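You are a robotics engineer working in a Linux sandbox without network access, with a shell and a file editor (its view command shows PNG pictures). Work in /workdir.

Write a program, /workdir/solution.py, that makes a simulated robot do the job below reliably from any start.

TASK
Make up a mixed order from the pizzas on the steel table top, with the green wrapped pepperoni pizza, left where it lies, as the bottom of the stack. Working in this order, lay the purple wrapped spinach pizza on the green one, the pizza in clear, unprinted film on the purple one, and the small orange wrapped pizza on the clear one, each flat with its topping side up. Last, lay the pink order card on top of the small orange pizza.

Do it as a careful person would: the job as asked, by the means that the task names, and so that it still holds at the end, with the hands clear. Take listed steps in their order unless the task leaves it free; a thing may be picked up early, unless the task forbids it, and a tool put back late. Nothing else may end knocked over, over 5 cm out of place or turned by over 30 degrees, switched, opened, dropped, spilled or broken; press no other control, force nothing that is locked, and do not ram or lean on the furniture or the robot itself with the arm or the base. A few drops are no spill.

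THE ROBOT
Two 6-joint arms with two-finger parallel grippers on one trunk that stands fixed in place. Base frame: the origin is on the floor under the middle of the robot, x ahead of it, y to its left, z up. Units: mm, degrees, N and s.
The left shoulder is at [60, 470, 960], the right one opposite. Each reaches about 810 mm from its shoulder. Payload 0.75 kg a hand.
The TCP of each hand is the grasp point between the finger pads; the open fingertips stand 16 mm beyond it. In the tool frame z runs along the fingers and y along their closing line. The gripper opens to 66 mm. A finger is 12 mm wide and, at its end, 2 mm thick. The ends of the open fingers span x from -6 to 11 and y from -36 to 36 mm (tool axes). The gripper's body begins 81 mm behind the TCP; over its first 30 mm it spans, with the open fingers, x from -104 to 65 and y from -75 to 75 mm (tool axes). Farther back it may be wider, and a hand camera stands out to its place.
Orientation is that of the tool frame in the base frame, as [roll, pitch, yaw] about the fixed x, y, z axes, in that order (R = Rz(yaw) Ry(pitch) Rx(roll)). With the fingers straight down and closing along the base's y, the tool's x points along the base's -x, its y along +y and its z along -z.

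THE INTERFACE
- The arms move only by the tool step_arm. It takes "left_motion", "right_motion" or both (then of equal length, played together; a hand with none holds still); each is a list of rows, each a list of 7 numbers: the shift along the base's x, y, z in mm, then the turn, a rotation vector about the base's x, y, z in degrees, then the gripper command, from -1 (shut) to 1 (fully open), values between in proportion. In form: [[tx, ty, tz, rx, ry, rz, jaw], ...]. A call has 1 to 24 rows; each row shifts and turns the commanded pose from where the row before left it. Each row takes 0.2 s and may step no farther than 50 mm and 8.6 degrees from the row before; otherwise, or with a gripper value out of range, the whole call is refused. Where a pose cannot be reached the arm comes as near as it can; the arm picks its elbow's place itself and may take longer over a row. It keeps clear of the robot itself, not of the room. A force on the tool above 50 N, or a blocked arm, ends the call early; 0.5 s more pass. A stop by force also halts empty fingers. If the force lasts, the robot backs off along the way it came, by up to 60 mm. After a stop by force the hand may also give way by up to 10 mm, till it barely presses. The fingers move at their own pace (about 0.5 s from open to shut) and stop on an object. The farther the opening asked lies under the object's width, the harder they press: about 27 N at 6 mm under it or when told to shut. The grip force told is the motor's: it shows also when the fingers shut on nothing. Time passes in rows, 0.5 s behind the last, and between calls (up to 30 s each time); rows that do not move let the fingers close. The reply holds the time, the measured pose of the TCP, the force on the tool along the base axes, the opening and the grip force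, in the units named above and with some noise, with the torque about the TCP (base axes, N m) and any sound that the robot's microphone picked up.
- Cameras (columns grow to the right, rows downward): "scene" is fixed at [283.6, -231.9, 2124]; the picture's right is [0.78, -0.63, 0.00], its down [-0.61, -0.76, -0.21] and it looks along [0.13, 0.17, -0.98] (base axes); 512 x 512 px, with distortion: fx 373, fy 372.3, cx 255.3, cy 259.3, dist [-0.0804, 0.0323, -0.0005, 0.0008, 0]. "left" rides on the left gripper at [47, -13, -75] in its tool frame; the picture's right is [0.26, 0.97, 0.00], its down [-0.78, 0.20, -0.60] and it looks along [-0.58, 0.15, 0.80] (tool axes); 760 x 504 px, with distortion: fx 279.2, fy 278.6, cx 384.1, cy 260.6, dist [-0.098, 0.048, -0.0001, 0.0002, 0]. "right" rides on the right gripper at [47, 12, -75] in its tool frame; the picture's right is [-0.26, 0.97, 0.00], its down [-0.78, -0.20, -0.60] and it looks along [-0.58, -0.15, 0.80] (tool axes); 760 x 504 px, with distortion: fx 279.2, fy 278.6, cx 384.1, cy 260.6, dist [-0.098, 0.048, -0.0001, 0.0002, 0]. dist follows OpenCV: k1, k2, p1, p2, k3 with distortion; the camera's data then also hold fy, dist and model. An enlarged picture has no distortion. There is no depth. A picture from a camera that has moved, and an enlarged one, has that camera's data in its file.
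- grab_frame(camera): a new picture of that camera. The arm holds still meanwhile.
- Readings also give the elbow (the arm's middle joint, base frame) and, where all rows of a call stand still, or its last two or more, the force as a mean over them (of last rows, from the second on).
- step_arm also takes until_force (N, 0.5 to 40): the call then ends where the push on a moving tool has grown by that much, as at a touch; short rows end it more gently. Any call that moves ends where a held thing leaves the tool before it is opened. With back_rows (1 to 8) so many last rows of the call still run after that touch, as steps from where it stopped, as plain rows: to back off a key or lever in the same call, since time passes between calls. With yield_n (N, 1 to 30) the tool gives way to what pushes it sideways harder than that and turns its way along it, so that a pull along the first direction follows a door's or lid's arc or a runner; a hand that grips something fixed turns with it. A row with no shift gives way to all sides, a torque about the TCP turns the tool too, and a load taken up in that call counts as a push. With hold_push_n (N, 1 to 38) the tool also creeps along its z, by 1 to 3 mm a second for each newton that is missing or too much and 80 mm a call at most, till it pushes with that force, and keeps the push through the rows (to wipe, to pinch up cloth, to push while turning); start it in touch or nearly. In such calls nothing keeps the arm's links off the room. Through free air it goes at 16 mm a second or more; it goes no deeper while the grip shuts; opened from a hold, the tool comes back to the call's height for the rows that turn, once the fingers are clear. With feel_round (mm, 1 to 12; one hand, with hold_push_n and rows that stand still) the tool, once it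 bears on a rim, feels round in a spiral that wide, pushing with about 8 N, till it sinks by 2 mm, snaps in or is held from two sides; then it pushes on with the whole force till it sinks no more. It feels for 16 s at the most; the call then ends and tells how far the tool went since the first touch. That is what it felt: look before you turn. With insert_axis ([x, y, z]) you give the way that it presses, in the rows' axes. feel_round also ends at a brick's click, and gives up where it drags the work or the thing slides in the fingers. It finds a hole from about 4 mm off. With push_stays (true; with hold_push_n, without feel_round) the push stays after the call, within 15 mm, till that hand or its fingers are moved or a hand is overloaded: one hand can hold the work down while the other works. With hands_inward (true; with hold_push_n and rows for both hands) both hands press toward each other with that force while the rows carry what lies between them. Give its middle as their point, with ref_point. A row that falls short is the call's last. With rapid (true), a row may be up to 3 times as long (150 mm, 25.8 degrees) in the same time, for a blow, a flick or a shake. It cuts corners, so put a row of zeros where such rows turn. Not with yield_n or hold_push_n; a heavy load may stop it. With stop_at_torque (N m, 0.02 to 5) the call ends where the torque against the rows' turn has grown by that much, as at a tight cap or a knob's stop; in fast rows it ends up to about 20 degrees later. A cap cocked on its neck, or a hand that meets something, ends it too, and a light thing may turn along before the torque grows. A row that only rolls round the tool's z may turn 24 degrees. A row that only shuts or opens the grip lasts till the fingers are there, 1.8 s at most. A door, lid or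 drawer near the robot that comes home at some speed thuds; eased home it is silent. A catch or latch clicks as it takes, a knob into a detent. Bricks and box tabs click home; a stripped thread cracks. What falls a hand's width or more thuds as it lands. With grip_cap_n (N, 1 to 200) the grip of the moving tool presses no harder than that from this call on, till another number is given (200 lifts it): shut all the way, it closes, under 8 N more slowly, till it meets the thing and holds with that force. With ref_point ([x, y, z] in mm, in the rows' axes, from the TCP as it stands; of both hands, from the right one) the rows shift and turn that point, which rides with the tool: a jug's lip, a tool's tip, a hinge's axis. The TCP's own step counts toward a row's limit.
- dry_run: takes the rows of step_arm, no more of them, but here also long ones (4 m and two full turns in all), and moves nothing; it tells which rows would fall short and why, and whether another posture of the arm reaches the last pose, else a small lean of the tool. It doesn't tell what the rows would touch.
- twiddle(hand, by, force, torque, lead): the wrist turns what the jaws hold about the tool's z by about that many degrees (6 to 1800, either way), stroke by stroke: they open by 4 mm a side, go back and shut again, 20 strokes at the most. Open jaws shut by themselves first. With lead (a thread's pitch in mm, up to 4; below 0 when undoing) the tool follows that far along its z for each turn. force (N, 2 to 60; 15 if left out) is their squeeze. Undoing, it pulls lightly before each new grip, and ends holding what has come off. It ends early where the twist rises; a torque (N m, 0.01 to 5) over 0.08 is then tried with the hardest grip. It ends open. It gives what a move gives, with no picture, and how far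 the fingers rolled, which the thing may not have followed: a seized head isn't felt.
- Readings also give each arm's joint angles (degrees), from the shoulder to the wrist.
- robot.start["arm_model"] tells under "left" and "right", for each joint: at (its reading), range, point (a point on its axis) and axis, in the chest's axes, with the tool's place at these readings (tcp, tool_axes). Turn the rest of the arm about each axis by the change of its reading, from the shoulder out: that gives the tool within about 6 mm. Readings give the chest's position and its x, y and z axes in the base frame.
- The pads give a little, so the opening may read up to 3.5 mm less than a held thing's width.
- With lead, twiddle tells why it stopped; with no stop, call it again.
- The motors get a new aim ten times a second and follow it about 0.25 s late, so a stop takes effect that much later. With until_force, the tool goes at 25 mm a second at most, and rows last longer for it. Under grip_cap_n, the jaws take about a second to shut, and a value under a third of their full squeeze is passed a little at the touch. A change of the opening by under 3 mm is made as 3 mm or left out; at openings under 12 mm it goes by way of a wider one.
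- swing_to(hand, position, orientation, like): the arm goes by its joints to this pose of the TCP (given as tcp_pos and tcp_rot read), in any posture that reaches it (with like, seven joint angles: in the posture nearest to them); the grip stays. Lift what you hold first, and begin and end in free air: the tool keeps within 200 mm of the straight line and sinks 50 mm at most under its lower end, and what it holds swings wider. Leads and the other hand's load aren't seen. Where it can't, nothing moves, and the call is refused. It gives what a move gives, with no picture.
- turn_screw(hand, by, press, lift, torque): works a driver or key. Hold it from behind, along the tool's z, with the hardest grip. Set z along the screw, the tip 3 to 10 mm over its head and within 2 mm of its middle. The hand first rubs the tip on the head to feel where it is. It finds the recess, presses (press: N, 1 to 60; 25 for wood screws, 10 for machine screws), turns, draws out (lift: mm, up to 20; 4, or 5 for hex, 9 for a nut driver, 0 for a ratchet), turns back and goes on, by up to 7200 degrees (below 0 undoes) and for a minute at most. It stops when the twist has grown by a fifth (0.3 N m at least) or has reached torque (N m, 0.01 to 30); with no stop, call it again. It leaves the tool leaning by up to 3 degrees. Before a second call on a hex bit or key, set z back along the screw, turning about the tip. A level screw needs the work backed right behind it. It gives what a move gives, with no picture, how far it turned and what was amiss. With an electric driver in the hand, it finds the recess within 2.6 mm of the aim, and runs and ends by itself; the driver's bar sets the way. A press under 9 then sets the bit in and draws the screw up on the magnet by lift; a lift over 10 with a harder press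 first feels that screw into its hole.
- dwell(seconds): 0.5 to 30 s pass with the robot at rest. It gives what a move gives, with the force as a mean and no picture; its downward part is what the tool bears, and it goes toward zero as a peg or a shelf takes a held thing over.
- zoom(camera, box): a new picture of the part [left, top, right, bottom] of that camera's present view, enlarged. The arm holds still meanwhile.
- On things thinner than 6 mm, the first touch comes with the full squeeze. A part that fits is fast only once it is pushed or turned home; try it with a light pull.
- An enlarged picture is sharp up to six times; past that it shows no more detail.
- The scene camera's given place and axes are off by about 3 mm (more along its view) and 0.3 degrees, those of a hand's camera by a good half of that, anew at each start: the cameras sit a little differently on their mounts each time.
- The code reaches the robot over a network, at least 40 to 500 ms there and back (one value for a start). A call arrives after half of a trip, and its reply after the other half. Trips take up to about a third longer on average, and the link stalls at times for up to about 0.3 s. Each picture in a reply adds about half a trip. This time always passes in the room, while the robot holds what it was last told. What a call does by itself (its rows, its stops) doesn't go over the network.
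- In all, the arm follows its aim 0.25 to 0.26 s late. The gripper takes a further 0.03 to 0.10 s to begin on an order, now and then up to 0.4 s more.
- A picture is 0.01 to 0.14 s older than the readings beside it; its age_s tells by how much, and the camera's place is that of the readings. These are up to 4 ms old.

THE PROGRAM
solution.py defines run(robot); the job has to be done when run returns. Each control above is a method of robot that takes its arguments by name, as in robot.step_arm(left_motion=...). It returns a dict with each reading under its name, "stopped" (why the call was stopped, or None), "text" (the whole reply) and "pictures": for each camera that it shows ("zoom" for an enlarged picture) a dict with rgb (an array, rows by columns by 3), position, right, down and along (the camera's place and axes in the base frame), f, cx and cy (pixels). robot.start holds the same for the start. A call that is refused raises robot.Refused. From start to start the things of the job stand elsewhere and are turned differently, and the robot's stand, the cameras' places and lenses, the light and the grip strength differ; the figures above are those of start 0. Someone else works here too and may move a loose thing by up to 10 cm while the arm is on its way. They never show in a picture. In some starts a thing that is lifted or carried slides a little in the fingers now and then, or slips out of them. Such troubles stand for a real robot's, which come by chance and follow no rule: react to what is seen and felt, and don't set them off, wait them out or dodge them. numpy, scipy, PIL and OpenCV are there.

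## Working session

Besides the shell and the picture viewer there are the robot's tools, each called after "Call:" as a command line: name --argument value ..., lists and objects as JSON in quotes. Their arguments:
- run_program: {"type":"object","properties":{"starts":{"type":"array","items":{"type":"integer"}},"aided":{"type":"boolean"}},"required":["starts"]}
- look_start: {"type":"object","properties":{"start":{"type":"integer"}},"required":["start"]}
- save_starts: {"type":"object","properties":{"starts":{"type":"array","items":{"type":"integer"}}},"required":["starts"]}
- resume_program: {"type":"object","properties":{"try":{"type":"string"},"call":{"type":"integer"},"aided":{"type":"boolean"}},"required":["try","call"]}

Start 0 reads:
time_s: 0.0
left_tcp_pos: [356.8, 682.3, 1055.4]
left_tcp_rot: [-178.9, -1.8, 180.0]
left_wrist_force: [1.3, -0.5, -0.2]
left_torque: [0.0, -0.03, -0.03]
left_width: 66.0
left_grip_force: 0.1
left_joint angles: [-35.5, 2.4, 0.0, 88.0, -0.2, 91.7, -35.5]
left_elbow: [119.0, 512.1, 1257.1]
right_tcp_pos: [310.7, -170.6, 1069.4]
right_tcp_rot: [-179.4, -0.4, 180.0]
right_wrist_force: [-0.9, -0.4, -0.2]
right_torque: [0.03, -0.05, -0.02]
right_width: 66.0
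right_grip_force: 0.1
right_joint angles: [50.1, 6.6, 0.0, 80.0, 0.0, 94.2, 50.0]
right_elbow: [119.9, -398.1, 1250.9]
chest position: [0.1, -0.0, 960.1]
chest axes: [[1.0, 0.0, 0.0], [0.0, 1.0, 0.0], [0.0, 0.0, 1.0]]
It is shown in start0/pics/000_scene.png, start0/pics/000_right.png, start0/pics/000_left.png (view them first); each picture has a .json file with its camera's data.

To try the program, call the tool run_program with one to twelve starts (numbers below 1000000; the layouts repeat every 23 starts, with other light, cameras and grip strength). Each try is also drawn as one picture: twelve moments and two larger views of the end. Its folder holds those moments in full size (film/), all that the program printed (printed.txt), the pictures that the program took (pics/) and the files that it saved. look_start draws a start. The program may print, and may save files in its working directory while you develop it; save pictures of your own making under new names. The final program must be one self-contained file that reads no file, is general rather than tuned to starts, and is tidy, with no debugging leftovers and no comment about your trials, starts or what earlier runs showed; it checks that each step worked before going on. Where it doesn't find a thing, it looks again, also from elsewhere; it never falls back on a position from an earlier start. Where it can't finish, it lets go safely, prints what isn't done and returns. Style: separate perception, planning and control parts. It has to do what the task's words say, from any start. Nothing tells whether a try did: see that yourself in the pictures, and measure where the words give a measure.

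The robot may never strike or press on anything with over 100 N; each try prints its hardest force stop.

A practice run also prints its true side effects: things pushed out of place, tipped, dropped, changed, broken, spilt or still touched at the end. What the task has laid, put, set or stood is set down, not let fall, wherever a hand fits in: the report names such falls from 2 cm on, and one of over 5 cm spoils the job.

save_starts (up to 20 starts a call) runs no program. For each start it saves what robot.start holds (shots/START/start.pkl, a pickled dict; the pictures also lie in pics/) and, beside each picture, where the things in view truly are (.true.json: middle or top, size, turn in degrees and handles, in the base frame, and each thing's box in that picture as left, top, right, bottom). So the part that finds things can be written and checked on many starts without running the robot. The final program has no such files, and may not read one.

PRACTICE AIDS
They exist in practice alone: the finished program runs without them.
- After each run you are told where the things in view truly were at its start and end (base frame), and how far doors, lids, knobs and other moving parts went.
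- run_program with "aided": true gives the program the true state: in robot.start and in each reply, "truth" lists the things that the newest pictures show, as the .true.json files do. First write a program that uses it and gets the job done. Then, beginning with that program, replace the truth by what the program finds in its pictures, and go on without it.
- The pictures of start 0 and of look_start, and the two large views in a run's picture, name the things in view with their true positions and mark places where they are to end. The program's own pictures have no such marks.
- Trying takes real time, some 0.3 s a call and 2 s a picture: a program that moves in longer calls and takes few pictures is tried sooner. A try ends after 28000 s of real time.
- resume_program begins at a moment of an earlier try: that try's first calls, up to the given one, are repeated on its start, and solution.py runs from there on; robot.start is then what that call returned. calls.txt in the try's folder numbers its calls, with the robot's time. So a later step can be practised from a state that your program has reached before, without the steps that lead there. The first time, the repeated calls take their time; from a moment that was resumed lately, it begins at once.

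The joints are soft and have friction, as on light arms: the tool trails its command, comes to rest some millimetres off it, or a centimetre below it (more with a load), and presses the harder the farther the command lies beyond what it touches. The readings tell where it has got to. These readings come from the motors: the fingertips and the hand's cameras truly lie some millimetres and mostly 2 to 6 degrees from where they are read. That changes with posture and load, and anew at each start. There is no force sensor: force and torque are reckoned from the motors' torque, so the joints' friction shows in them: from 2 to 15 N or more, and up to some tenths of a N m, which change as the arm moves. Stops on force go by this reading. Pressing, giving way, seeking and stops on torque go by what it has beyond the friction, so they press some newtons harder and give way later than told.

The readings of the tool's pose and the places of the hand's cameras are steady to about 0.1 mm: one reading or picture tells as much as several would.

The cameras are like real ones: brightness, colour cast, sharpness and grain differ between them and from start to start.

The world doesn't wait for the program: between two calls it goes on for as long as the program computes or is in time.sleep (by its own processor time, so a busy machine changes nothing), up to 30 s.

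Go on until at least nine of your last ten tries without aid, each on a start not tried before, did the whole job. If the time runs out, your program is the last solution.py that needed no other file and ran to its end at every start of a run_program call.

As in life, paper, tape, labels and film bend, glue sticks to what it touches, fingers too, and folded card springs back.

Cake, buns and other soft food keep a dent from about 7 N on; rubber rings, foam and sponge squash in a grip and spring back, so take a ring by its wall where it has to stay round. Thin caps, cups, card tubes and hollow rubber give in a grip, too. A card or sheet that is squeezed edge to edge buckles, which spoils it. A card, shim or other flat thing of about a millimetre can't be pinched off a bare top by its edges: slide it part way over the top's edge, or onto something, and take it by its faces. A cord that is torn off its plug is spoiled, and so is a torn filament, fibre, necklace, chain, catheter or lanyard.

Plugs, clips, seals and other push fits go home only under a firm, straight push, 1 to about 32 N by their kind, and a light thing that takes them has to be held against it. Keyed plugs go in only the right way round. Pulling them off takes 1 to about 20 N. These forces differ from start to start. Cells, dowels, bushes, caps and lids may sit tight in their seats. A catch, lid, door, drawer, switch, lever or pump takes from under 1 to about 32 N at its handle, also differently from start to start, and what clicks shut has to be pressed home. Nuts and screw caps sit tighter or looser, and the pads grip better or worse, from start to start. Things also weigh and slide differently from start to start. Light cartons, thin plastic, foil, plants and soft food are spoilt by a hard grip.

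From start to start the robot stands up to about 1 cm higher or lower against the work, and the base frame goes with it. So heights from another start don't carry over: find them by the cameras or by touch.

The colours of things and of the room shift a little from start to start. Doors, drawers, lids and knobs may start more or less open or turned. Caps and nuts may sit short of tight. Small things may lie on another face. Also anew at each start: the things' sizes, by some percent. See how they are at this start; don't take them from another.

View /workdir/start0/pics/000_scene.png

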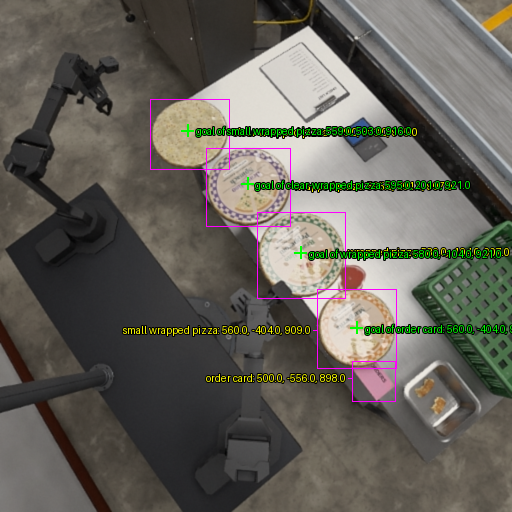

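View /workdir/start0/pics/000_right.png

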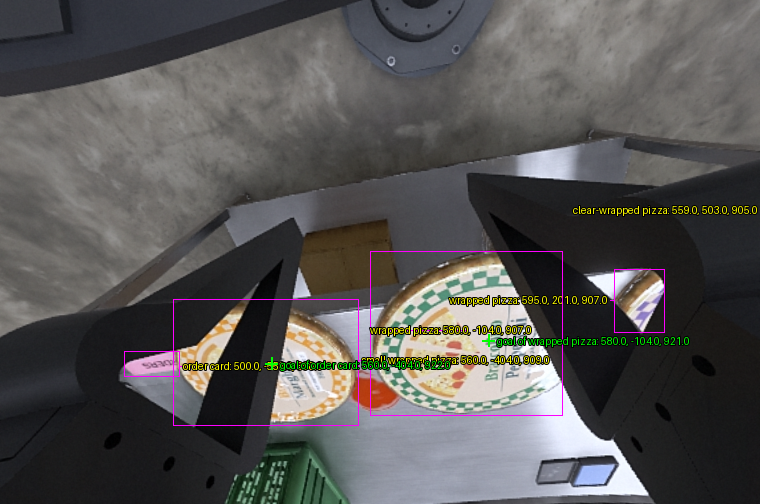

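View /workdir/start0/pics/000_left.png

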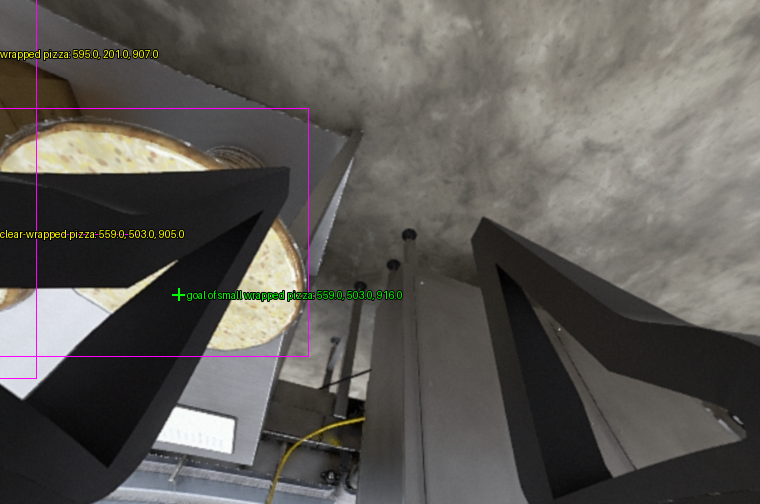

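```bash
cd /workdir; ls -laR . | head -50; for f in start0/pics/*.json; do echo $f; cat $f; echo; done; nproc; free -g; python3 -c "import cv2, scipy, numpy; print(cv2.__version__, scipy.__version__, numpy.__version__)"; pip list 2>/dev/null
```

```text
.:
total 16
drwxr-xr-x  4 agent agent 4096 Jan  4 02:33 .
drwxr-xr-x 22 root  root  4096 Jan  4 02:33 ..
drwxr-xr-x  2 agent agent 4096 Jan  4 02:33 pics
drwxr-xr-x  3 agent agent 4096 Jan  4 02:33 start0

./pics:
total 8
drwxr-xr-x 2 agent agent 4096 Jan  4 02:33 .
drwxr-xr-x 4 agent agent 4096 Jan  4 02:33 ..

./start0:
total 12
drwxr-xr-x 3 agent agent 4096 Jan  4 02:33 .
drwxr-xr-x 4 agent agent 4096 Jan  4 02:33 ..
drwxr-xr-x 2 agent agent 4096 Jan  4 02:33 pics

./start0/pics:
total 1316
drwxr-xr-x 2 agent agent   4096 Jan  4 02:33 .
drwxr-xr-x 3 agent agent   4096 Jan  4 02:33 ..
-rw-r--r-- 1 agent agent    274 Jan  1  1970 000_left.json
-rw-r--r-- 1 agent agent 468667 Jan  1  1970 000_left.png
-rw-r--r-- 1 agent agent    276 Jan  1  1970 000_right.json
-rw-r--r-- 1 agent agent 493048 Jan  1  1970 000_right.png
-rw-r--r-- 1 agent agent    275 Jan  1  1970 000_scene.json
-rw-r--r-- 1 agent agent 359065 Jan  1  1970 000_scene.png
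start0/pics/000_left.json
{"position": [312.1, 672.0, 1133.3], "right": [-0.2548, 0.9669, -0.0095], "down": [0.7943, 0.2149, 0.5683], "along": [0.5515, 0.1373, -0.8228], "f": 279.2, "cx": 384.1, "cy": 260.6, "fy": 278.6, "dist": [-0.098, 0.048, -0.0001, 0.0002, 0], "model": "radial", "age_s": 0.095}
start0/pics/000_right.json
{"position": [265.6, -156.9, 1145.0], "right": [0.2564, 0.9665, -0.0116], "down": [0.7798, -0.1998, 0.5933], "along": [0.5711, -0.1612, -0.8049], "f": 279.2, "cx": 384.1, "cy": 260.6, "fy": 278.6, "dist": [-0.098, 0.048, -0.0001, 0.0002, 0], "model": "radial", "age_s": 0.111}
start0/pics/000_scene.json
{"position": [283.6, -231.9, 2124.0], "right": [0.7793, -0.6267, 0.0], "down": [-0.612, -0.7611, -0.2149], "along": [0.1347, 0.1675, -0.9766], "f": 373.0, "cx": 255.3, "cy": 259.3, "fy": 372.3, "dist": [-0.0804, 0.0323, -0.0005, 0.0008, 0], "model": "radial", "age_s": 0.119}
2
               total        used        free      shared  buff/cache   available
Mem:               3           0           3           0           0           3
Swap:              0           0           0
4.12.0 1.16.1 2.3.5
```

Call:
save_starts --starts '[0,1,2,3,4,5,6,7,8,9,10,11,12,13,14,15,16,17,18,19]'

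```text
shots/0: start.pkl, pics/000_scene.true.json, pics/000_right.true.json, pics/000_left.true.json
shots/1: start.pkl, pics/000_scene.true.json, pics/000_right.true.json, pics/000_left.true.json
shots/2: start.pkl, pics/000_scene.true.json, pics/000_right.true.json, pics/000_left.true.json
start 3: the simulator could not run this start; take another
start 4: the simulator could not run this start; take another
shots/5: start.pkl, pics/000_scene.true.json, pics/000_right.true.json, pics/000_left.true.json
shots/6: start.pkl, pics/000_scene.true.json, pics/000_right.true.json, pics/000_left.true.json
shots/7: start.pkl, pics/000_scene.true.json, pics/000_right.true.json, pics/000_left.true.json
shots/8: start.pkl, pics/000_scene.true.json, pics/000_right.true.json, pics/000_left.true.json
shots/9: start.pkl, pics/000_scene.true.json, pics/000_right.true.json, pics/000_left.true.json
start 10: the simulator could not run this start; take another
start 11: the simulator could not run this start; take another
shots/12: start.pkl, pics/000_scene.true.json, pics/000_right.true.json, pics/000_left.true.json
shots/13: start.pkl, pics/000_scene.true.json, pics/000_right.true.json, pics/000_left.true.json
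shots/14: start.pkl, pics/000_scene.true.json, pics/000_right.true.json, pics/000_left.true.json
shots/15: start.pkl, pics/000_scene.true.json, pics/000_right.true.json, pics/000_left.true.json
shots/16: start.pkl, pics/000_scene.true.json, pics/000_right.true.json, pics/000_left.true.json
start 17: the simulator could not run this start; take another
shots/18: start.pkl, pics/000_scene.true.json, pics/000_right.true.json, pics/000_left.true.json
shots/19: start.pkl, pics/000_scene.true.json, pics/000_right.true.json, pics/000_left.true.json
```

```bash
cd /workdir; ls -R shots | head -40; cat shots/0/pics/*.true.json
```

```text
shots:
0
1
12
13
14
15
16
18
19
2
5
6
7
8
9

shots/0:
pics
start.pkl

shots/0/pics:
000_left.json
000_left.png
000_left.true.json
000_right.json
000_right.png
000_right.true.json
000_scene.json
000_scene.png
000_scene.true.json

shots/1:
pics
start.pkl

shots/1/pics:
000_left.json
000_left.png
000_left.true.json
{"time_s": 0.0, "things": [{"name": "wrapped pizza", "centre": [595.0, 201.0, 907.0], "size": [294.0, 294.0, 22.0], "yaw": 177.0, "tilt": 0, "foot_top_z": [897.0, 918.0], "box": [-1150, -270, 36, 378]}, {"name": "wrapped pizza", "centre": [580.0, -104.0, 907.0], "size": [294.0, 294.0, 22.0], "yaw": 177.0, "tilt": 0, "foot_top_z": [897.0, 918.0]}, {"name": "clear-wrapped pizza", "centre": [559.0, 503.0, 905.0], "size": [287.0, 287.0, 16.0], "yaw": 177.0, "tilt": 0, "foot_top_z": [897.0, 913.0], "box": [-15, 108, 308, 356]}, {"name": "small wrapped pizza", "centre": [560.0, -404.0, 909.0], "size": [254.0, 254.0, 22.0], "yaw": 177.0, "tilt": 1, "foot_top_z": [896.0, 921.0]}, {"name": "order card", "centre": [500.0, -556.0, 898.0], "size": [127.0, 76.0, 2.0], "yaw": -93.0, "tilt": 1, "foot_top_z": [896.0, 900.0]}]}{"time_s": 0.0, "things":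 [{"name": "wrapped pizza", "centre": [595.0, 201.0, 907.0], "size": [294.0, 294.0, 22.0], "yaw": 177.0, "tilt": 0, "foot_top_z": [897.0, 918.0], "box": [614, 269, 664, 332]}, {"name": "wrapped pizza", "centre": [580.0, -104.0, 907.0], "size": [294.0, 294.0, 22.0], "yaw": 177.0, "tilt": 0, "foot_top_z": [897.0, 918.0], "box": [370, 251, 562, 415]}, {"name": "clear-wrapped pizza", "centre": [559.0, 503.0, 905.0], "size": [287.0, 287.0, 16.0], "yaw": 177.0, "tilt": 0, "foot_top_z": [897.0, 913.0], "box": [1189, 76, 1736, 347]}, {"name": "small wrapped pizza", "centre": [560.0, -404.0, 909.0], "size": [254.0, 254.0, 22.0], "yaw": 177.0, "tilt": 1, "foot_top_z": [896.0, 921.0], "box": [173, 299, 358, 425]}, {"name": "order card", "centre": [500.0, -556.0, 898.0], "size": [127.0, 76.0, 2.0], "yaw": -93.0, "tilt": 1, "foot_top_z": [896.0, 900.0], "box": [124, 351, 179, 376]}]}{"time_s": 0.0, "things": [{"name": "wrapped pizza", "centre": [595.0, 201.0, 907.0], "size": [294.0, 294.0, 22.0], "yaw": 177.0, "tilt": 0, "foot_top_z": [897.0, 918.0], "box": [206, 148, 290, 226]}, {"name": "wrapped pizza", "centre": [580.0, -104.0, 907.0], "size": [294.0, 294.0, 22.0], "yaw": 177.0, "tilt": 0, "foot_top_z": [897.0, 918.0], "box": [257, 212, 345, 298]}, {"name": "clear-wrapped pizza", "centre": [559.0, 503.0, 905.0], "size": [287.0, 287.0, 16.0], "yaw": 177.0, "tilt": 0, "foot_top_z": [897.0, 913.0], "box": [150, 99, 229, 169]}, {"name": "small wrapped pizza", "centre": [560.0, -404.0, 909.0], "size": [254.0, 254.0, 22.0], "yaw": 177.0, "tilt": 1, "foot_top_z": [896.0, 921.0], "box": [317, 289, 396, 368]}, {"name": "order card", "centre": [500.0, -556.0, 898.0], "size": [127.0, 76.0, 2.0], "yaw": -93.0, "tilt": 1, "foot_top_z": [896.0, 900.0], "box": [352, 361, 395, 401]}]}
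```

```bash
cd /workdir; cat > mont.py <<'E'
import cv2, json, numpy as np, pickle,sys,os
S=sorted(int(s) for s in os.listdir('shots'))
ims=[]
for s in S:
    d=pickle.load(open(f'shots/{s}/start.pkl','rb'))
    im=d['pictures']['scene']['rgb'][:,:,::-1].copy()
    cv2.putText(im,str(s),(5,25),0,1,(0,255,255),2)
    ims.append(im)
    print(s, d['pictures']['scene']['position'], d['left_tcp_pos'], d['right_tcp_pos'], d['chest position'])
    for t in json.load(open(f'shots/{s}/pics/000_scene.true.json'))['things']:
        print('   ',t['name'],t['centre'],t['size'],t['yaw'],t['tilt'],t['foot_top_z'])
while len(ims)%6: ims.append(ims[0]*0)
for k in range(0,len(ims),6):
    cv2.imwrite(f'pics/m{k//6}.png',np.vstack([np.hstack(ims[k:k+3]),np.hstack(ims[k+3:k+6])]))
print(d.keys()); print(d['arm_model']); print(d['text']); print({k:v for k,v in d['pictures']['scene'].items() if k!='rgb'})
E
python3 mont.py
```

```text
0 [ 283.6 -231.9 2124. ] [356.8, 682.3, 1055.4] [310.7, -170.6, 1069.4] [0.1, -0.0, 960.1]
    wrapped pizza [595.0, 201.0, 907.0] [294.0, 294.0, 22.0] 177.0 0 [897.0, 918.0]
    wrapped pizza [580.0, -104.0, 907.0] [294.0, 294.0, 22.0] 177.0 0 [897.0, 918.0]
    clear-wrapped pizza [559.0, 503.0, 905.0] [287.0, 287.0, 16.0] 177.0 0 [897.0, 913.0]
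    small wrapped pizza [560.0, -404.0, 909.0] [254.0, 254.0, 22.0] 177.0 1 [896.0, 921.0]
    order card [500.0, -556.0, 898.0] [127.0, 76.0, 2.0] -93.0 1 [896.0, 900.0]
1 [ 360.3    4.1 2262.7] [366.8, 669.3, 1084.0] [313.6, -163.7, 1093.2] [-0.1, -0.0, 960.0]
    wrapped pizza [636.0, 156.0, 904.0] [302.0, 302.0, 22.0] -178.0 0 [893.0, 916.0]
    wrapped pizza [635.0, -154.0, 904.0] [302.0, 302.0, 22.0] -178.0 0 [893.0, 916.0]
    clear-wrapped pizza [553.0, 537.0, 902.0] [295.0, 295.0, 17.0] -54.0 0 [893.0, 910.0]
    small wrapped pizza [633.0, -449.0, 906.0] [261.0, 261.0, 22.0] -178.0 1 [893.0, 918.0]
    order card [581.0, -615.0, 895.0] [127.0, 76.0, 2.0] -88.0 1 [893.0, 897.0]
2 [ 666.1   21.7 2186.7] [347.2, 694.7, 1056.2] [358.3, -214.6, 1064.9] [0.1, 0.0, 960.2]
    wrapped pizza [625.0, 167.0, 905.0] [264.0, 264.0, 19.0] 176.0 0 [895.0, 915.0]
    wrapped pizza [600.0, -107.0, 905.0] [264.0, 264.0, 19.0] 176.0 0 [895.0, 915.0]
    clear-wrapped pizza [657.0, 479.0, 903.0] [258.0, 258.0, 15.0] 78.0 0 [895.0, 910.0]
    small wrapped pizza [568.0, -403.0, 906.0] [228.0, 228.0, 19.0] 176.0 1 [895.0, 917.0]
    order card [515.0, -562.0, 897.0] [127.0, 76.0, 2.0] -94.0 1 [895.0, 899.0]
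5 [ 632.8  -40.4 2199.9] [289.7, 753.7, 1069.6] [282.1, -66.9, 1080.6] [0.0, -0.1, 960.1]
    wrapped pizza [617.0, 259.0, 919.0] [297.0, 297.0, 22.0] -176.0 0 [908.0, 930.0]
    wrapped pizza [638.0, -40.0, 919.0] [297.0, 297.0, 22.0] -176.0 0 [908.0, 930.0]
    clear-wrapped pizza [596.0, 582.0, 917.0] [290.0, 290.0, 17.0] 2.0 0 [908.0, 925.0]
    small wrapped pizza [653.0, -344.0, 920.0] [257.0, 257.0, 22.0] -176.0 1 [908.0, 933.0]
    order card [610.0, -503.0, 910.0] [127.0, 76.0, 2.0] -86.0 1 [908.0, 912.0]
6 [ 608.    61.3 2181.6] [362.1, 675.2, 1075.1] [337.3, -247.8, 1066.3] [0.1, 0.2, 960.0]
    wrapped pizza [615.0, 185.0, 904.0] [290.0, 290.0, 21.0] 176.0 0 [894.0, 915.0]
    wrapped pizza [592.0, -119.0, 904.0] [290.0, 290.0, 21.0] 176.0 0 [894.0, 915.0]
    clear-wrapped pizza [585.0, 488.0, 902.0] [283.0, 283.0, 16.0] 176.0 0 [894.0, 910.0]
    small wrapped pizza [566.0, -418.0, 905.0] [250.0, 250.0, 21.0] 176.0 1 [893.0, 917.0]
    order card [503.0, -569.0, 895.0] [127.0, 76.0, 2.0] -94.0 1 [893.0, 897.0]
7 [ 783.   123.8 2194. ] [345.4, 698.2, 1075.5] [316.8, -158.4, 1091.0] [0.0, 0.0, 959.8]
    wrapped pizza [716.0, 224.0, 902.0] [300.0, 300.0, 22.0] 179.0 0 [891.0, 913.0]
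    wrapped pizza [697.0, -85.0, 902.0] [300.0, 300.0, 22.0] 179.0 0 [891.0, 913.0]
    clear-wrapped pizza [652.0, 526.0, 899.0] [293.0, 293.0, 17.0] 179.0 0 [891.0, 908.0]
    small wrapped pizza [677.0, -380.0, 903.0] [259.0, 259.0, 22.0] 179.0 1 [891.0, 916.0]
    order card [621.0, -534.0, 893.0] [127.0, 76.0, 2.0] -91.0 1 [891.0, 895.0]
8 [ 791.3  289.7 2126.4] [369.7, 663.7, 1052.6] [348.1, -231.8, 1066.9] [0.2, -0.1, 959.8]
    wrapped pizza [621.0, 159.0, 905.0] [291.0, 291.0, 21.0] -179.0 0 [895.0, 916.0]
    wrapped pizza [625.0, -146.0, 905.0] [291.0, 291.0, 21.0] -179.0 0 [895.0, 916.0]
    clear-wrapped pizza [566.0, 458.0, 903.0] [284.0, 284.0, 16.0] -179.0 0 [895.0, 911.0]
    small wrapped pizza [624.0, -446.0, 907.0] [251.0, 251.0, 21.0] -179.0 1 [894.0, 919.0]
    order card [573.0, -602.0, 896.0] [127.0, 76.0, 2.0] -89.0 1 [894.0, 898.0]
9 [ 749.1  249.5 2166.5] [329.6, 715.6, 1060.0] [267.8, -111.8, 1095.1] [-0.0, 0.1, 959.9]
    wrapped pizza [685.0, 213.0, 912.0] [270.0, 270.0, 20.0] 174.0 0 [902.0, 922.0]
    wrapped pizza [659.0, -69.0, 912.0] [270.0, 270.0, 20.0] 174.0 0 [902.0, 922.0]
    clear-wrapped pizza [724.0, 520.0, 909.0] [263.0, 263.0, 15.0] 170.0 0 [902.0, 917.0]
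    small wrapped pizza [615.0, -355.0, 913.0] [233.0, 233.0, 20.0] 174.0 1 [902.0, 924.0]
    order card [559.0, -513.0, 903.0] [127.0, 76.0, 2.0] -96.0 1 [901.0, 905.0]
12 [ 842.1 -139.2 2136.9] [380.3, 644.1, 1055.2] [360.4, -289.0, 1070.1] [0.1, -0.1, 960.1]
    wrapped pizza [602.0, 173.0, 909.0] [265.0, 265.0, 19.0] -86.0 0 [899.0, 919.0]
    wrapped pizza [598.0, -125.0, 909.0] [265.0, 265.0, 19.0] -180.0 0 [899.0, 919.0]
    clear-wrapped pizza [609.0, 480.0, 907.0] [258.0, 258.0, 15.0] -98.0 0 [899.0, 914.0]
    small wrapped pizza [590.0, -422.0, 910.0] [228.0, 228.0, 19.0] -180.0 1 [899.0, 921.0]
    order card [550.0, -585.0, 901.0] [127.0, 76.0, 2.0] -90.0 1 [899.0, 903.0]
13 [ 625.7 -242.2 2155.5] [388.0, 628.9, 1053.8] [329.8, -257.7, 1098.2] [-0.0, -0.1, 960.1]
    wrapped pizza [632.0, 116.0, 903.0] [270.0, 270.0, 20.0] -178.0 0 [893.0, 913.0]
    wrapped pizza [646.0, -167.0, 903.0] [270.0, 270.0, 20.0] -178.0 0 [893.0, 913.0]
    clear-wrapped pizza [575.0, 439.0, 901.0] [263.0, 263.0, 15.0] -178.0 0 [893.0, 908.0]
    small wrapped pizza [643.0, -456.0, 904.0] [233.0, 233.0, 20.0] -178.0 1 [893.0, 915.0]
    order card [610.0, -620.0, 895.0] [127.0, 76.0, 2.0] -88.0 1 [893.0, 897.0]
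14 [ 814.   -39.3 2188.4] [367.8, 666.9, 1061.7] [354.0, -222.2, 1075.7] [-0.1, -0.0, 960.2]
    wrapped pizza [651.0, 182.0, 915.0] [267.0, 267.0, 20.0] -100.0 0 [905.0, 925.0]
    wrapped pizza [613.0, -146.0, 915.0] [267.0, 267.0, 20.0] 175.0 0 [905.0, 925.0]
    clear-wrapped pizza [689.0, 462.0, 913.0] [261.0, 261.0, 15.0] -167.0 0 [905.0, 920.0]
    small wrapped pizza [572.0, -432.0, 916.0] [231.0, 231.0, 20.0] 175.0 1 [905.0, 927.0]
    order card [517.0, -591.0, 907.0] [127.0, 76.0, 2.0] -95.0 1 [905.0, 909.0]
15 [ 795.2  210.4 2191. ] [245.0, 664.6, 1113.8] [268.7, -110.0, 1071.5] [-0.0, -0.1, 960.0]
    wrapped pizza [597.0, 253.0, 911.0] [269.0, 269.0, 20.0] -177.0 0 [901.0, 921.0]
    wrapped pizza [614.0, -40.0, 911.0] [269.0, 269.0, 20.0] -86.0 0 [901.0, 921.0]
    clear-wrapped pizza [604.0, 587.0, 909.0] [263.0, 263.0, 15.0] 113.0 0 [901.0, 916.0]
    small wrapped pizza [613.0, -319.0, 912.0] [232.0, 232.0, 20.0] -177.0 1 [901.0, 923.0]
    order card [581.0, -484.0, 903.0] [127.0, 76.0, 2.0] -87.0 1 [901.0, 905.0]
16 [ 824.6  430.7 2122.2] [351.2, 690.3, 1067.8] [307.0, -177.7, 1079.5] [0.1, -0.1, 960.0]
    wrapped pizza [657.0, 239.0, 919.0] [265.0, 265.0, 19.0] 179.0 0 [909.0, 928.0]
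    wrapped pizza [649.0, -36.0, 919.0] [265.0, 265.0, 19.0] 179.0 0 [909.0, 928.0]
    clear-wrapped pizza [665.0, 575.0, 916.0] [258.0, 258.0, 15.0] 93.0 0 [909.0, 924.0]
    small wrapped pizza [633.0, -334.0, 920.0] [229.0, 229.0, 19.0] 179.0 1 [909.0, 931.0]
    order card [590.0, -495.0, 911.0] [127.0, 76.0, 2.0] -91.0 1 [909.0, 912.0]
18 [ 921.9  309.3 2170.4] [330.6, 715.9, 1068.2] [266.6, -115.3, 1121.6] [-0.2, 0.0, 959.9]
    wrapped pizza [601.0, 258.0, 919.0] [299.0, 299.0, 22.0] -177.0 0 [908.0, 930.0]
    wrapped pizza [617.0, -41.0, 919.0] [299.0, 299.0, 22.0] -177.0 0 [908.0, 930.0]
    clear-wrapped pizza [523.0, 606.0, 916.0] [291.0, 291.0, 17.0] 60.0 0 [908.0, 925.0]
    small wrapped pizza [626.0, -346.0, 920.0] [258.0, 258.0, 22.0] -177.0 1 [908.0, 933.0]
    order card [581.0, -504.0, 910.0] [127.0, 76.0, 2.0] -87.0 1 [908.0, 912.0]
19 [  82.2 -118.7 2163.4] [375.4, 655.7, 1094.7] [283.3, -213.1, 1136.8] [-0.1, 0.1, 959.9]
    wrapped pizza [622.0, 141.0, 920.0] [300.0, 300.0, 22.0] -89.0 0 [909.0, 931.0]
    wrapped pizza [620.0, -161.0, 920.0] [300.0, 300.0, 22.0] 90.0 0 [909.0, 931.0]
    clear-wrapped pizza [532.0, 486.0, 917.0] [293.0, 293.0, 17.0] -16.0 0 [909.0, 926.0]
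    small wrapped pizza [594.0, -475.0, 921.0] [259.0, 259.0, 22.0] -180.0 1 [909.0, 934.0]
    order card [542.0, -630.0, 911.0] [127.0, 76.0, 2.0] -90.0 1 [909.0, 913.0]
dict_keys(['stopped', 'text', 'time_s', 'left_tcp_pos', 'left_tcp_rot', 'left_wrist_force', 'left_torque', 'left_width', 'left_grip_force', 'left_joint angles', 'left_elbow', 'right_tcp_pos', 'right_tcp_rot', 'right_wrist_force', 'right_torque', 'right_width', 'right_grip_force', 'right_joint angles', 'right_elbow', 'chest position', 'chest axes', 'pictures', 'arm_model'])
{'left': {'at': [-30.44, 3.13, 0.0, 79.56, -0.08, 99.45, -30.48], 'range': [[-175.0, 175.0], [-104.0, 70.0], [0.0, 0.0], [2.0, 178.0], [-175.0, 175.0], [-105.0, 126.0], [-175.0, 175.0]], 'point': [[60.0, 470.0, -48.1], [60.0, 470.0, 0.0], [60.0, 470.0, 0.0], [125.4, 508.4, 296.3], [296.4, 608.9, 321.8], [381.9, 659.1, 334.5], [378.5, 657.3, 229.8]], 'axis': [[0.0, 0.0, -1.0], [-0.5066, 0.8622, 0.0], [0.0, 0.0, 0.0], [-0.5066, 0.8622, 0.0], [-0.8552, -0.5024, -0.1274], [-0.5067, 0.8621, 0.0015], [0.0328, 0.0176, 0.9993]], 'slides': [False, False, False, False, False, False, False], 'tcp': [375.4, 655.6, 134.9], 'tool_axes': [[-0.9995, 0.0001, 0.032], [-0.0005, 0.9998, -0.0176], [-0.032, -0.0176, -0.9993]]}, 'right': {'at': [48.94, -1.49, 0.0, 77.01, 0.04, 105.11, 48.83], 'range': [[-175.0, 175.0], [-104.0, 70.0], [0.0, 0.0], [2.0, 178.0], [-175.0, 175.0], [-105.0, 126.0], [-175.0, 175.0]], 'point': [[60.0, -470.0, -48.0], [60.0, -470.0, 0.0], [60.0, -470.0, 0.0], [94.0, -431.0, 301.5], [221.1, -285.0, 351.5], [284.7, -212.0, 376.5], [283.9, -212.8, 271.8]], 'axis': [[0.0, 0.0, 1.0], [-0.7541, 0.6568, 0.0], [0.0, 0.0, 0.0], [-0.7541, 0.6568, 0.0], [0.6359, 0.7301, 0.2501], [-0.7542, 0.6567, 0.0007], [-0.0077, -0.0077, -0.9999]], 'slides':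 [False, False, False, False, False, False, False], 'tcp': [283.3, -213.5, 176.8], 'tool_axes': [[-1.0, -0.0013, 0.0069], [-0.0014, 1.0, -0.0077], [-0.0069, -0.0077, -0.9999]]}}
time_s: 0.0
left_tcp_pos: [375.4, 655.7, 1094.7]
left_tcp_rot: [-179.0, -1.8, -180.0]
left_wrist_force: [0.2, -0.9, -0.4]
left_torque: [-0.02, 0.04, 0.02]
left_width: 65.9
left_grip_force: 0.1
left_joint angles: [-30.4, 3.1, 0.0, 79.6, -0.1, 99.4, -30.5]
left_elbow: [125.0, 508.0, 1255.9]
right_tcp_pos: [283.3, -213.1, 1136.8]
right_tcp_rot: [-179.6, -0.4, -179.9]
right_wrist_force: [-0.2, -0.1, 0.4]
right_torque: [0.02, 0.0, -0.02]
right_width: 65.9
right_grip_force: 0.0
right_joint angles: [48.9, -1.5, 0.0, 77.0, 0.0, 105.1, 48.8]
right_elbow: [93.9, -430.9, 1261.0]
chest position: [-0.1, 0.1, 959.9]
chest axes: [[1.0, 0.0, 0.0], [0.0, 1.0, 0.0], [0.0, 0.0, 1.0]]
{'position': array([  82.2, -118.7, 2163.4]), 'right': array([ 0.1919, -0.9814,  0.    ]), 'down': array([-0.9239, -0.1806, -0.3374]), 'along': array([ 0.3311,  0.0647, -0.9414]), 'f': 323.5, 'cx': 255.3, 'cy': 259.3, 'fy': 322.9, 'dist': array([-0.0804,  0.0323, -0.0005,  0.0008,  0.    ]), 'model': 'radial', 'age_s': 0.027}
```

View /workdir/pics/m0.png

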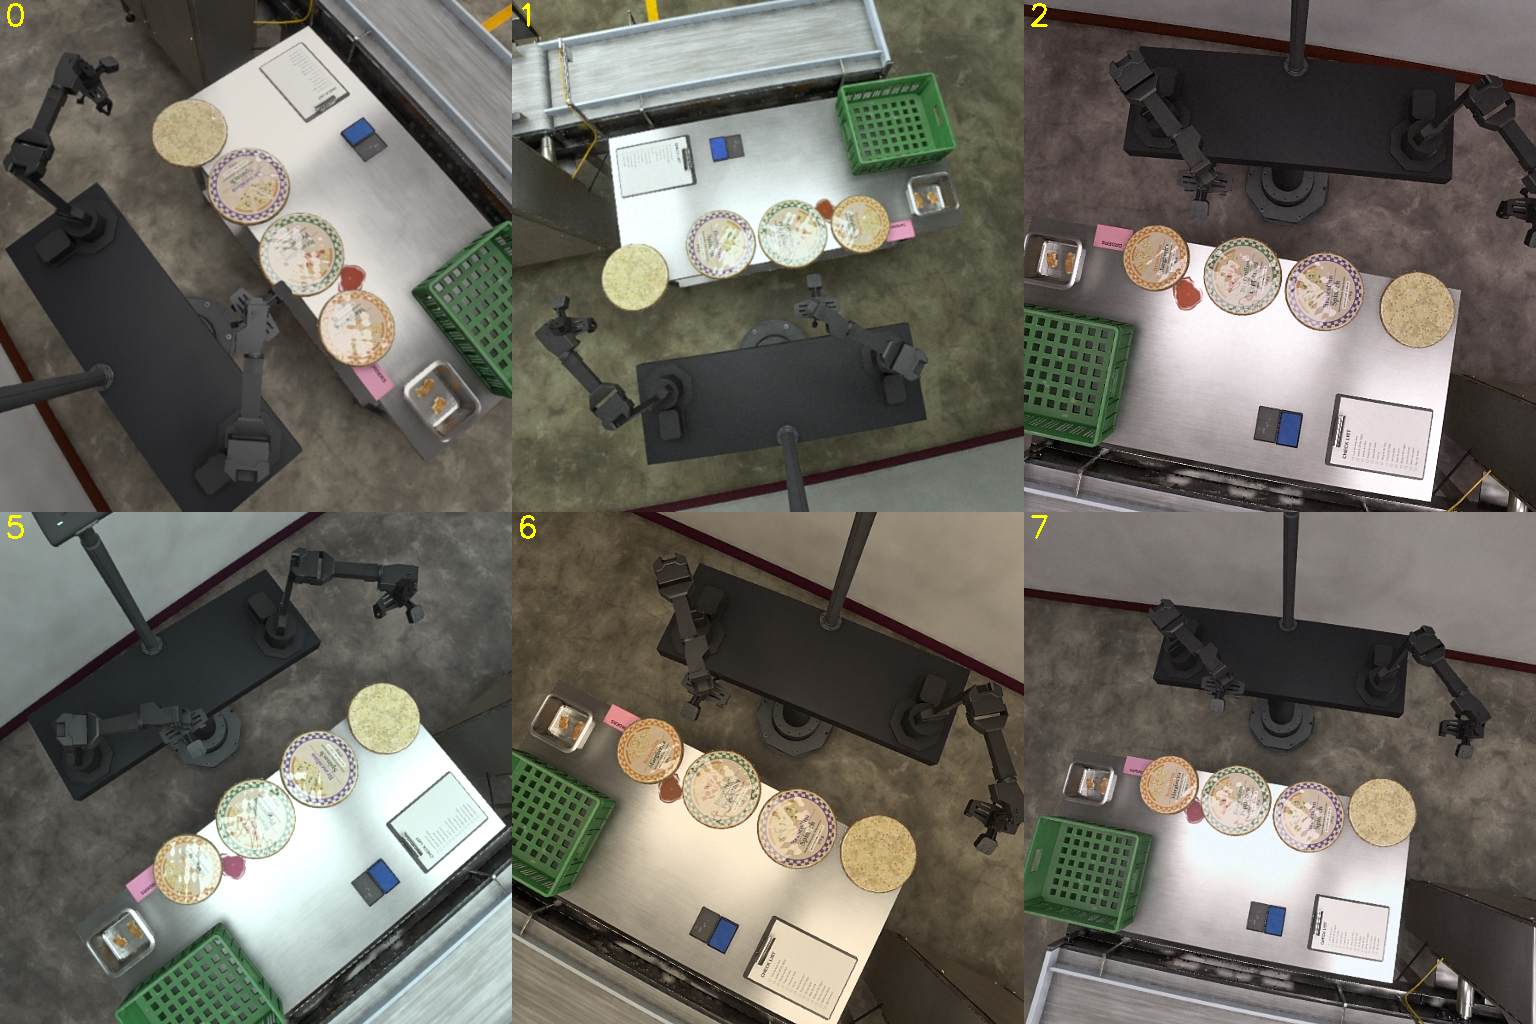

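View /workdir/pics/m1.png

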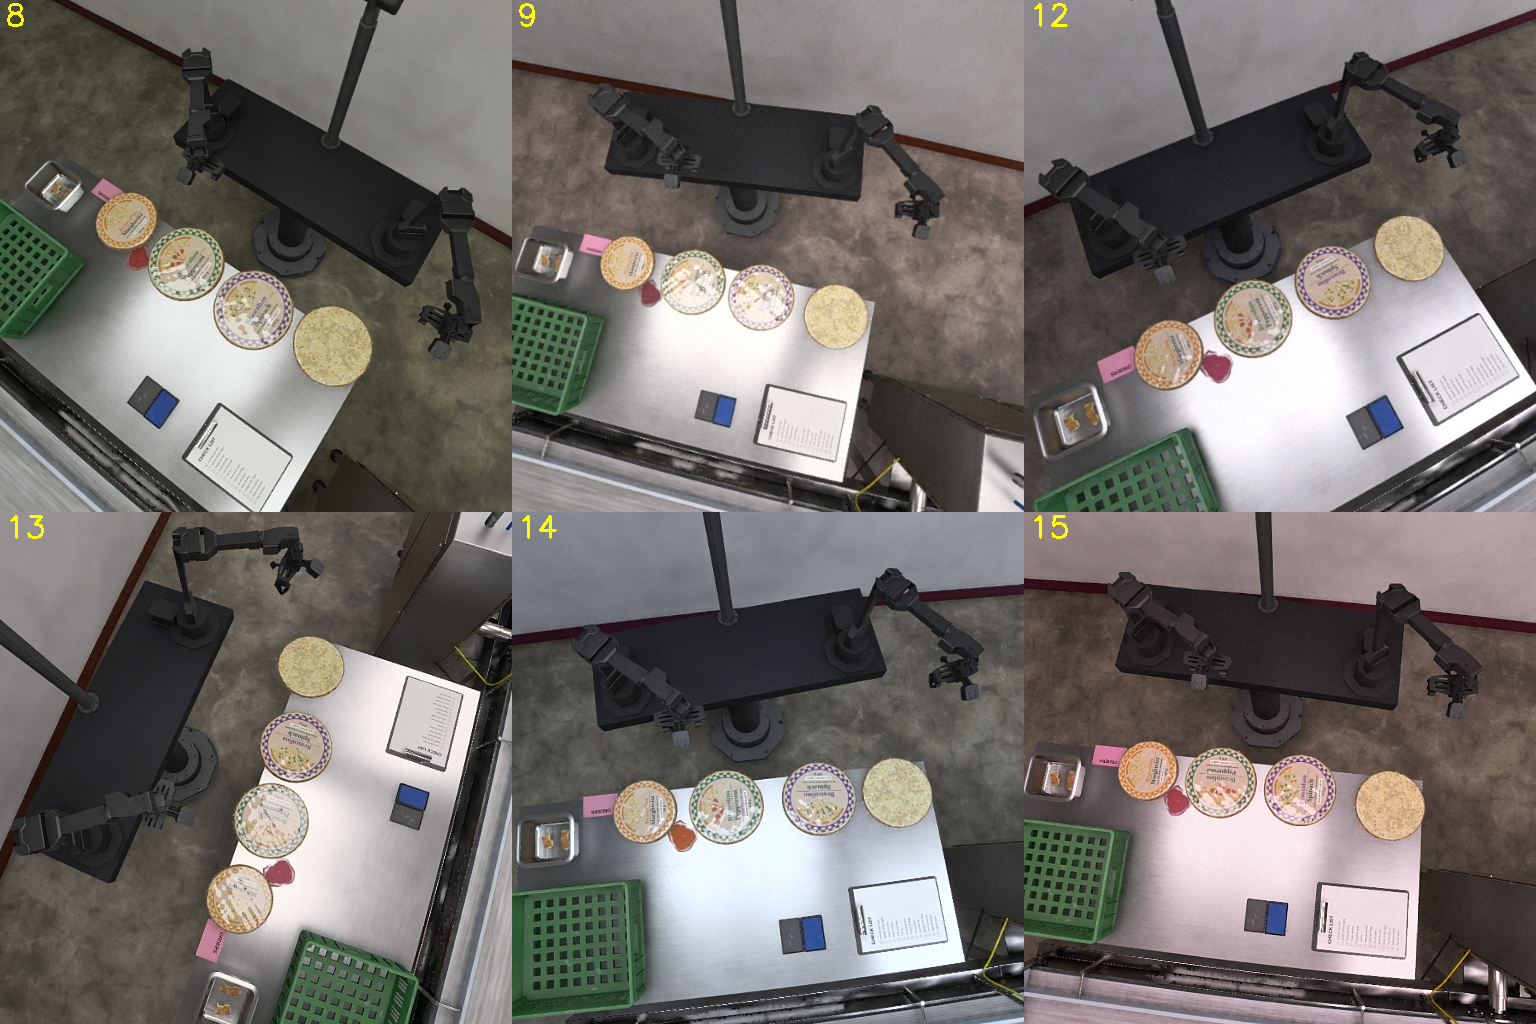

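View /workdir/pics/m2.png

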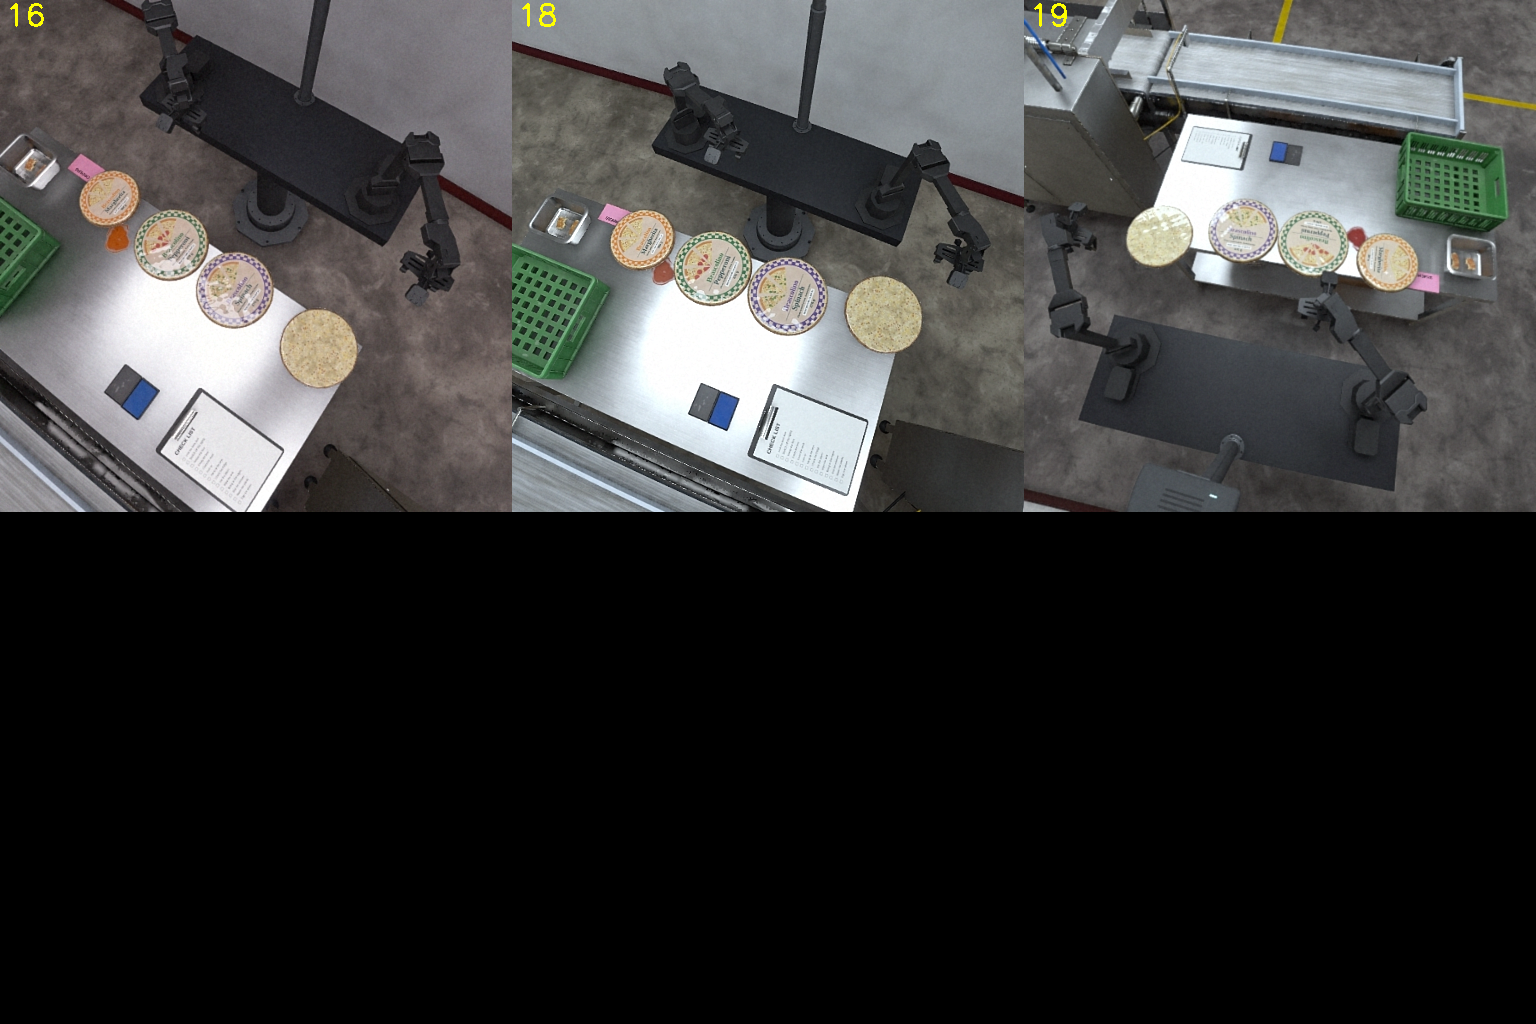

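```bash
cd /workdir; cat > util.py <<'E'
import cv2, json, numpy as np, pickle,sys,os
def proj(c,P):
    P=np.asarray(P,float); d=P-np.asarray(c['position'])
    z=d@np.asarray(c['along']); x=d@np.asarray(c['right'])/z; y=d@np.asarray(c['down'])/z
    if 'dist' in c and c['dist'] is not None:
        k1,k2,p1,p2,k3=c['dist']; r=x*x+y*y; g=1+k1*r+k2*r*r+k3*r**3
        x,y=x*g+2*p1*x*y+p2*(r+2*x*x), y*g+p1*(r+2*y*y)+2*p2*x*y
    return np.stack([c['cx']+c['f']*x,c['cy']+c.get('fy',c['f'])*y],-1)
def top(c,z,x0=350,x1=950,y0=-850,y1=850,res=1.25):
    X,Y=np.meshgrid(np.arange(x1,x0,-res),np.arange(y1,y0,-res),indexing='ij')
    uv=proj(c,np.stack([X,Y,X*0+z],-1)).astype(np.float32)
    return cv2.remap(c['rgb'],uv[...,0],uv[...,1],cv2.INTER_CUBIC)
E
cat > mont2.py <<'E'
from util import *
S=sorted(int(s) for s in os.listdir('shots'))
ims=[]
for s in S:
    d=pickle.load(open(f'shots/{s}/start.pkl','rb'))
    T=json.load(open(f'shots/{s}/pics/000_scene.true.json'))['things']
    im=top(d['pictures']['scene'],T[0]['foot_top_z'][0],x0=370,x1=870)[:,:,::-1].copy()
    for t in T[:4]:
        c=t['centre']; cv2.circle(im,(int((850-c[1])/1.25),int((870-c[0])/1.25)),int(t['size'][0]/2.5),(0,0,255),1)
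    cv2.putText(im,str(s),(5,25),0,1,(0,255,255),2)
    ims.append(im)
for k in range(0,len(ims),4):
    cv2.imwrite(f'pics/t{k//4}.png',np.vstack(ims[k:k+4]))
E
python3 mont2.py
cat > solution.py <<'E'
import numpy as np, pickle
def run(robot):
    s=robot.start
    print([a for a in dir(robot) if not a.startswith('_')])
    print(s.get('truth'))
    for box in ([300,270,420,410],[190,130,360,310],[130,80,270,220]):
        r=robot.zoom(camera='scene',box=box)
        print(r['text']); print({k:(v if k!='rgb' else v.shape) for k,v in r['pictures']['zoom'].items()})
    r=robot.step_arm(left_motion=[[0,0,10,0,0,0,1]])
    print(r['text'], r.keys(), r['pictures'].keys())
    r=robot.dry_run(left_motion=[[1000,0,10,0,0,0,1]])
    print(r)
    r=robot.grab_frame(camera='left')
    print(r['text'], r.keys(), r['pictures'].keys())
E
```

```text
(no output)
```

Call:
run_program --starts '[0]' --aided true

```text
start 0: the program ran to its end; ended at 1 s after 6 calls; force stops 0; side effects: none; picture: runs/002_start0/film.png
truly, at the start (base frame, mm): wrapped pizza middle [595.0, 201.0, 907.0], turned 177.0 degrees; wrapped pizza middle [580.0, -104.0, 907.0], turned 177.0 degrees; clear-wrapped pizza middle [559.0, 503.0, 905.0], turned 177.0 degrees; small wrapped pizza middle [560.0, -404.0, 909.0], turned 177.0 degrees; order card middle [500.0, -556.0, 898.0], turned -93.0 degrees
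truly, at the end (base frame, mm): wrapped pizza middle [595.0, 201.0, 907.0], turned 177.0 degrees; wrapped pizza middle [580.0, -104.0, 907.0], turned 177.0 degrees; clear-wrapped pizza middle [559.0, 503.0, 905.0], turned 177.0 degrees; small wrapped pizza middle [560.0, -404.0, 909.0], turned 177.0 degrees; order card middle [500.0, -556.0, 898.0], turned -93.0 degrees
2 , -0.7611, -0.2149]), 'along': array([ 0.1347,  0.1675, -0.9766]), 'f': 1319.4, 'cx': 457.0, 'cy': 651.3, 'age_s': 0.092, 'rgb': (512, 512, 3)}
time_s: 1.1
left_tcp_pos: [356.2, 681.4, 1062.4]
left_tcp_rot: [-178.8, -2.0, 180.0]
left_wrist_force: [-7.6, -5.7, -8.8]
left_torque: [0.29, -0.2, 0.04]
left_width: 66.0
left_grip_force: 0.0
left_joint angles: [-35.5, 2.4, 0.0, 86.7, -0.2, 93.3, -35.5]
left_elbow: [119.0, 512.1, 1257.1]
right_tcp_pos: [310.7, -170.6, 1069.4]
right_tcp_rot: [-179.4, -0.4, 180.0]
right_wrist_force: [-4.0, -3.8, -3.7]
right_torque: [0.21, -0.23, 0.03]
right_width: 66.0
right_grip_force: 0.0
right_joint angles: [50.1, 6.6, 0.0, 80.0, 0.0, 94.2, 50.0]
right_elbow: [119.9, -398.1, 1250.9]
left joints allow a turn about the tool's z of: [140.0, -210.0]
chest position: [0.1, -0.0, 960.1]
chest axes: [[1.0, 0.0, 0.0], [0.0, 1.0, 0.0], [0.0, 0.0, 1.0]] dict_keys(['stopped', 'text', 'time_s', 'left_tcp_pos', 'left_tcp_rot', 'left_wrist_force', 'left_torque', 'left_width', 'left_grip_force', 'left_joint angles', 'left_elbow', 'right_tcp_pos', 'right_tcp_rot', 'right_wrist_force', 'right_torque', 'right_width', 'right_grip_force', 'right_joint angles', 'right_elbow', "left joints allow a turn about the tool's z of", 'chest position', 'chest axes', 'truth', 'pictures']) dict_keys([])
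{'stopped': None, 'text': 'left hand would fall short: row 1 (row 1: the arm is stretched; short by 828.0 mm and 0.0 degrees; no clear posture reaches the last pose from here)', 'left hand would fall short': 'row 1 (row 1: the arm is stretched; short by 828.0 mm and 0.0 degrees; no clear posture reaches the last pose from here)', 'truth': [{'name': 'wrapped pizza', 'centre': [595.0, 201.0, 907.0], 'size': [294.0, 294.0, 22.0], 'yaw': 177.0, 'tilt': 0, 'foot_top_z': [897.0, 918.0]}, {'name': 'wrapped pizza', 'centre': [580.0, -104.0, 907.0], 'size': [294.0, 294.0, 22.0], 'yaw': 177.0, 'tilt': 0, 'foot_top_z': [897.0, 918.0]}, {'name': 'clear-wrapped pizza', 'centre': [559.0, 503.0, 905.0], 'size': [287.0, 287.0, 16.0], 'yaw': 177.0, 'tilt': 0, 'foot_top_z': [897.0, 913.0]}, {'name': 'small wrapped pizza', 'centre': [560.0, -404.0, 909.0], 'size': [254.0, 254.0, 22.0], 'yaw': 177.0, 'tilt': 1, 'foot_top_z': [896.0, 921.0]}, {'name': 'order card', 'centre': [500.0, -556.0, 898.0], 'size': [127.0, 76.0, 2.0], 'yaw': -93.0, 'tilt': 1, 'foot_top_z': [896.0, 900.0]}], 'pictures': {}}
taken dict_keys(['stopped', 'text', 'taken', 'truth', 'pictures']) dict_keys(['left'])
```

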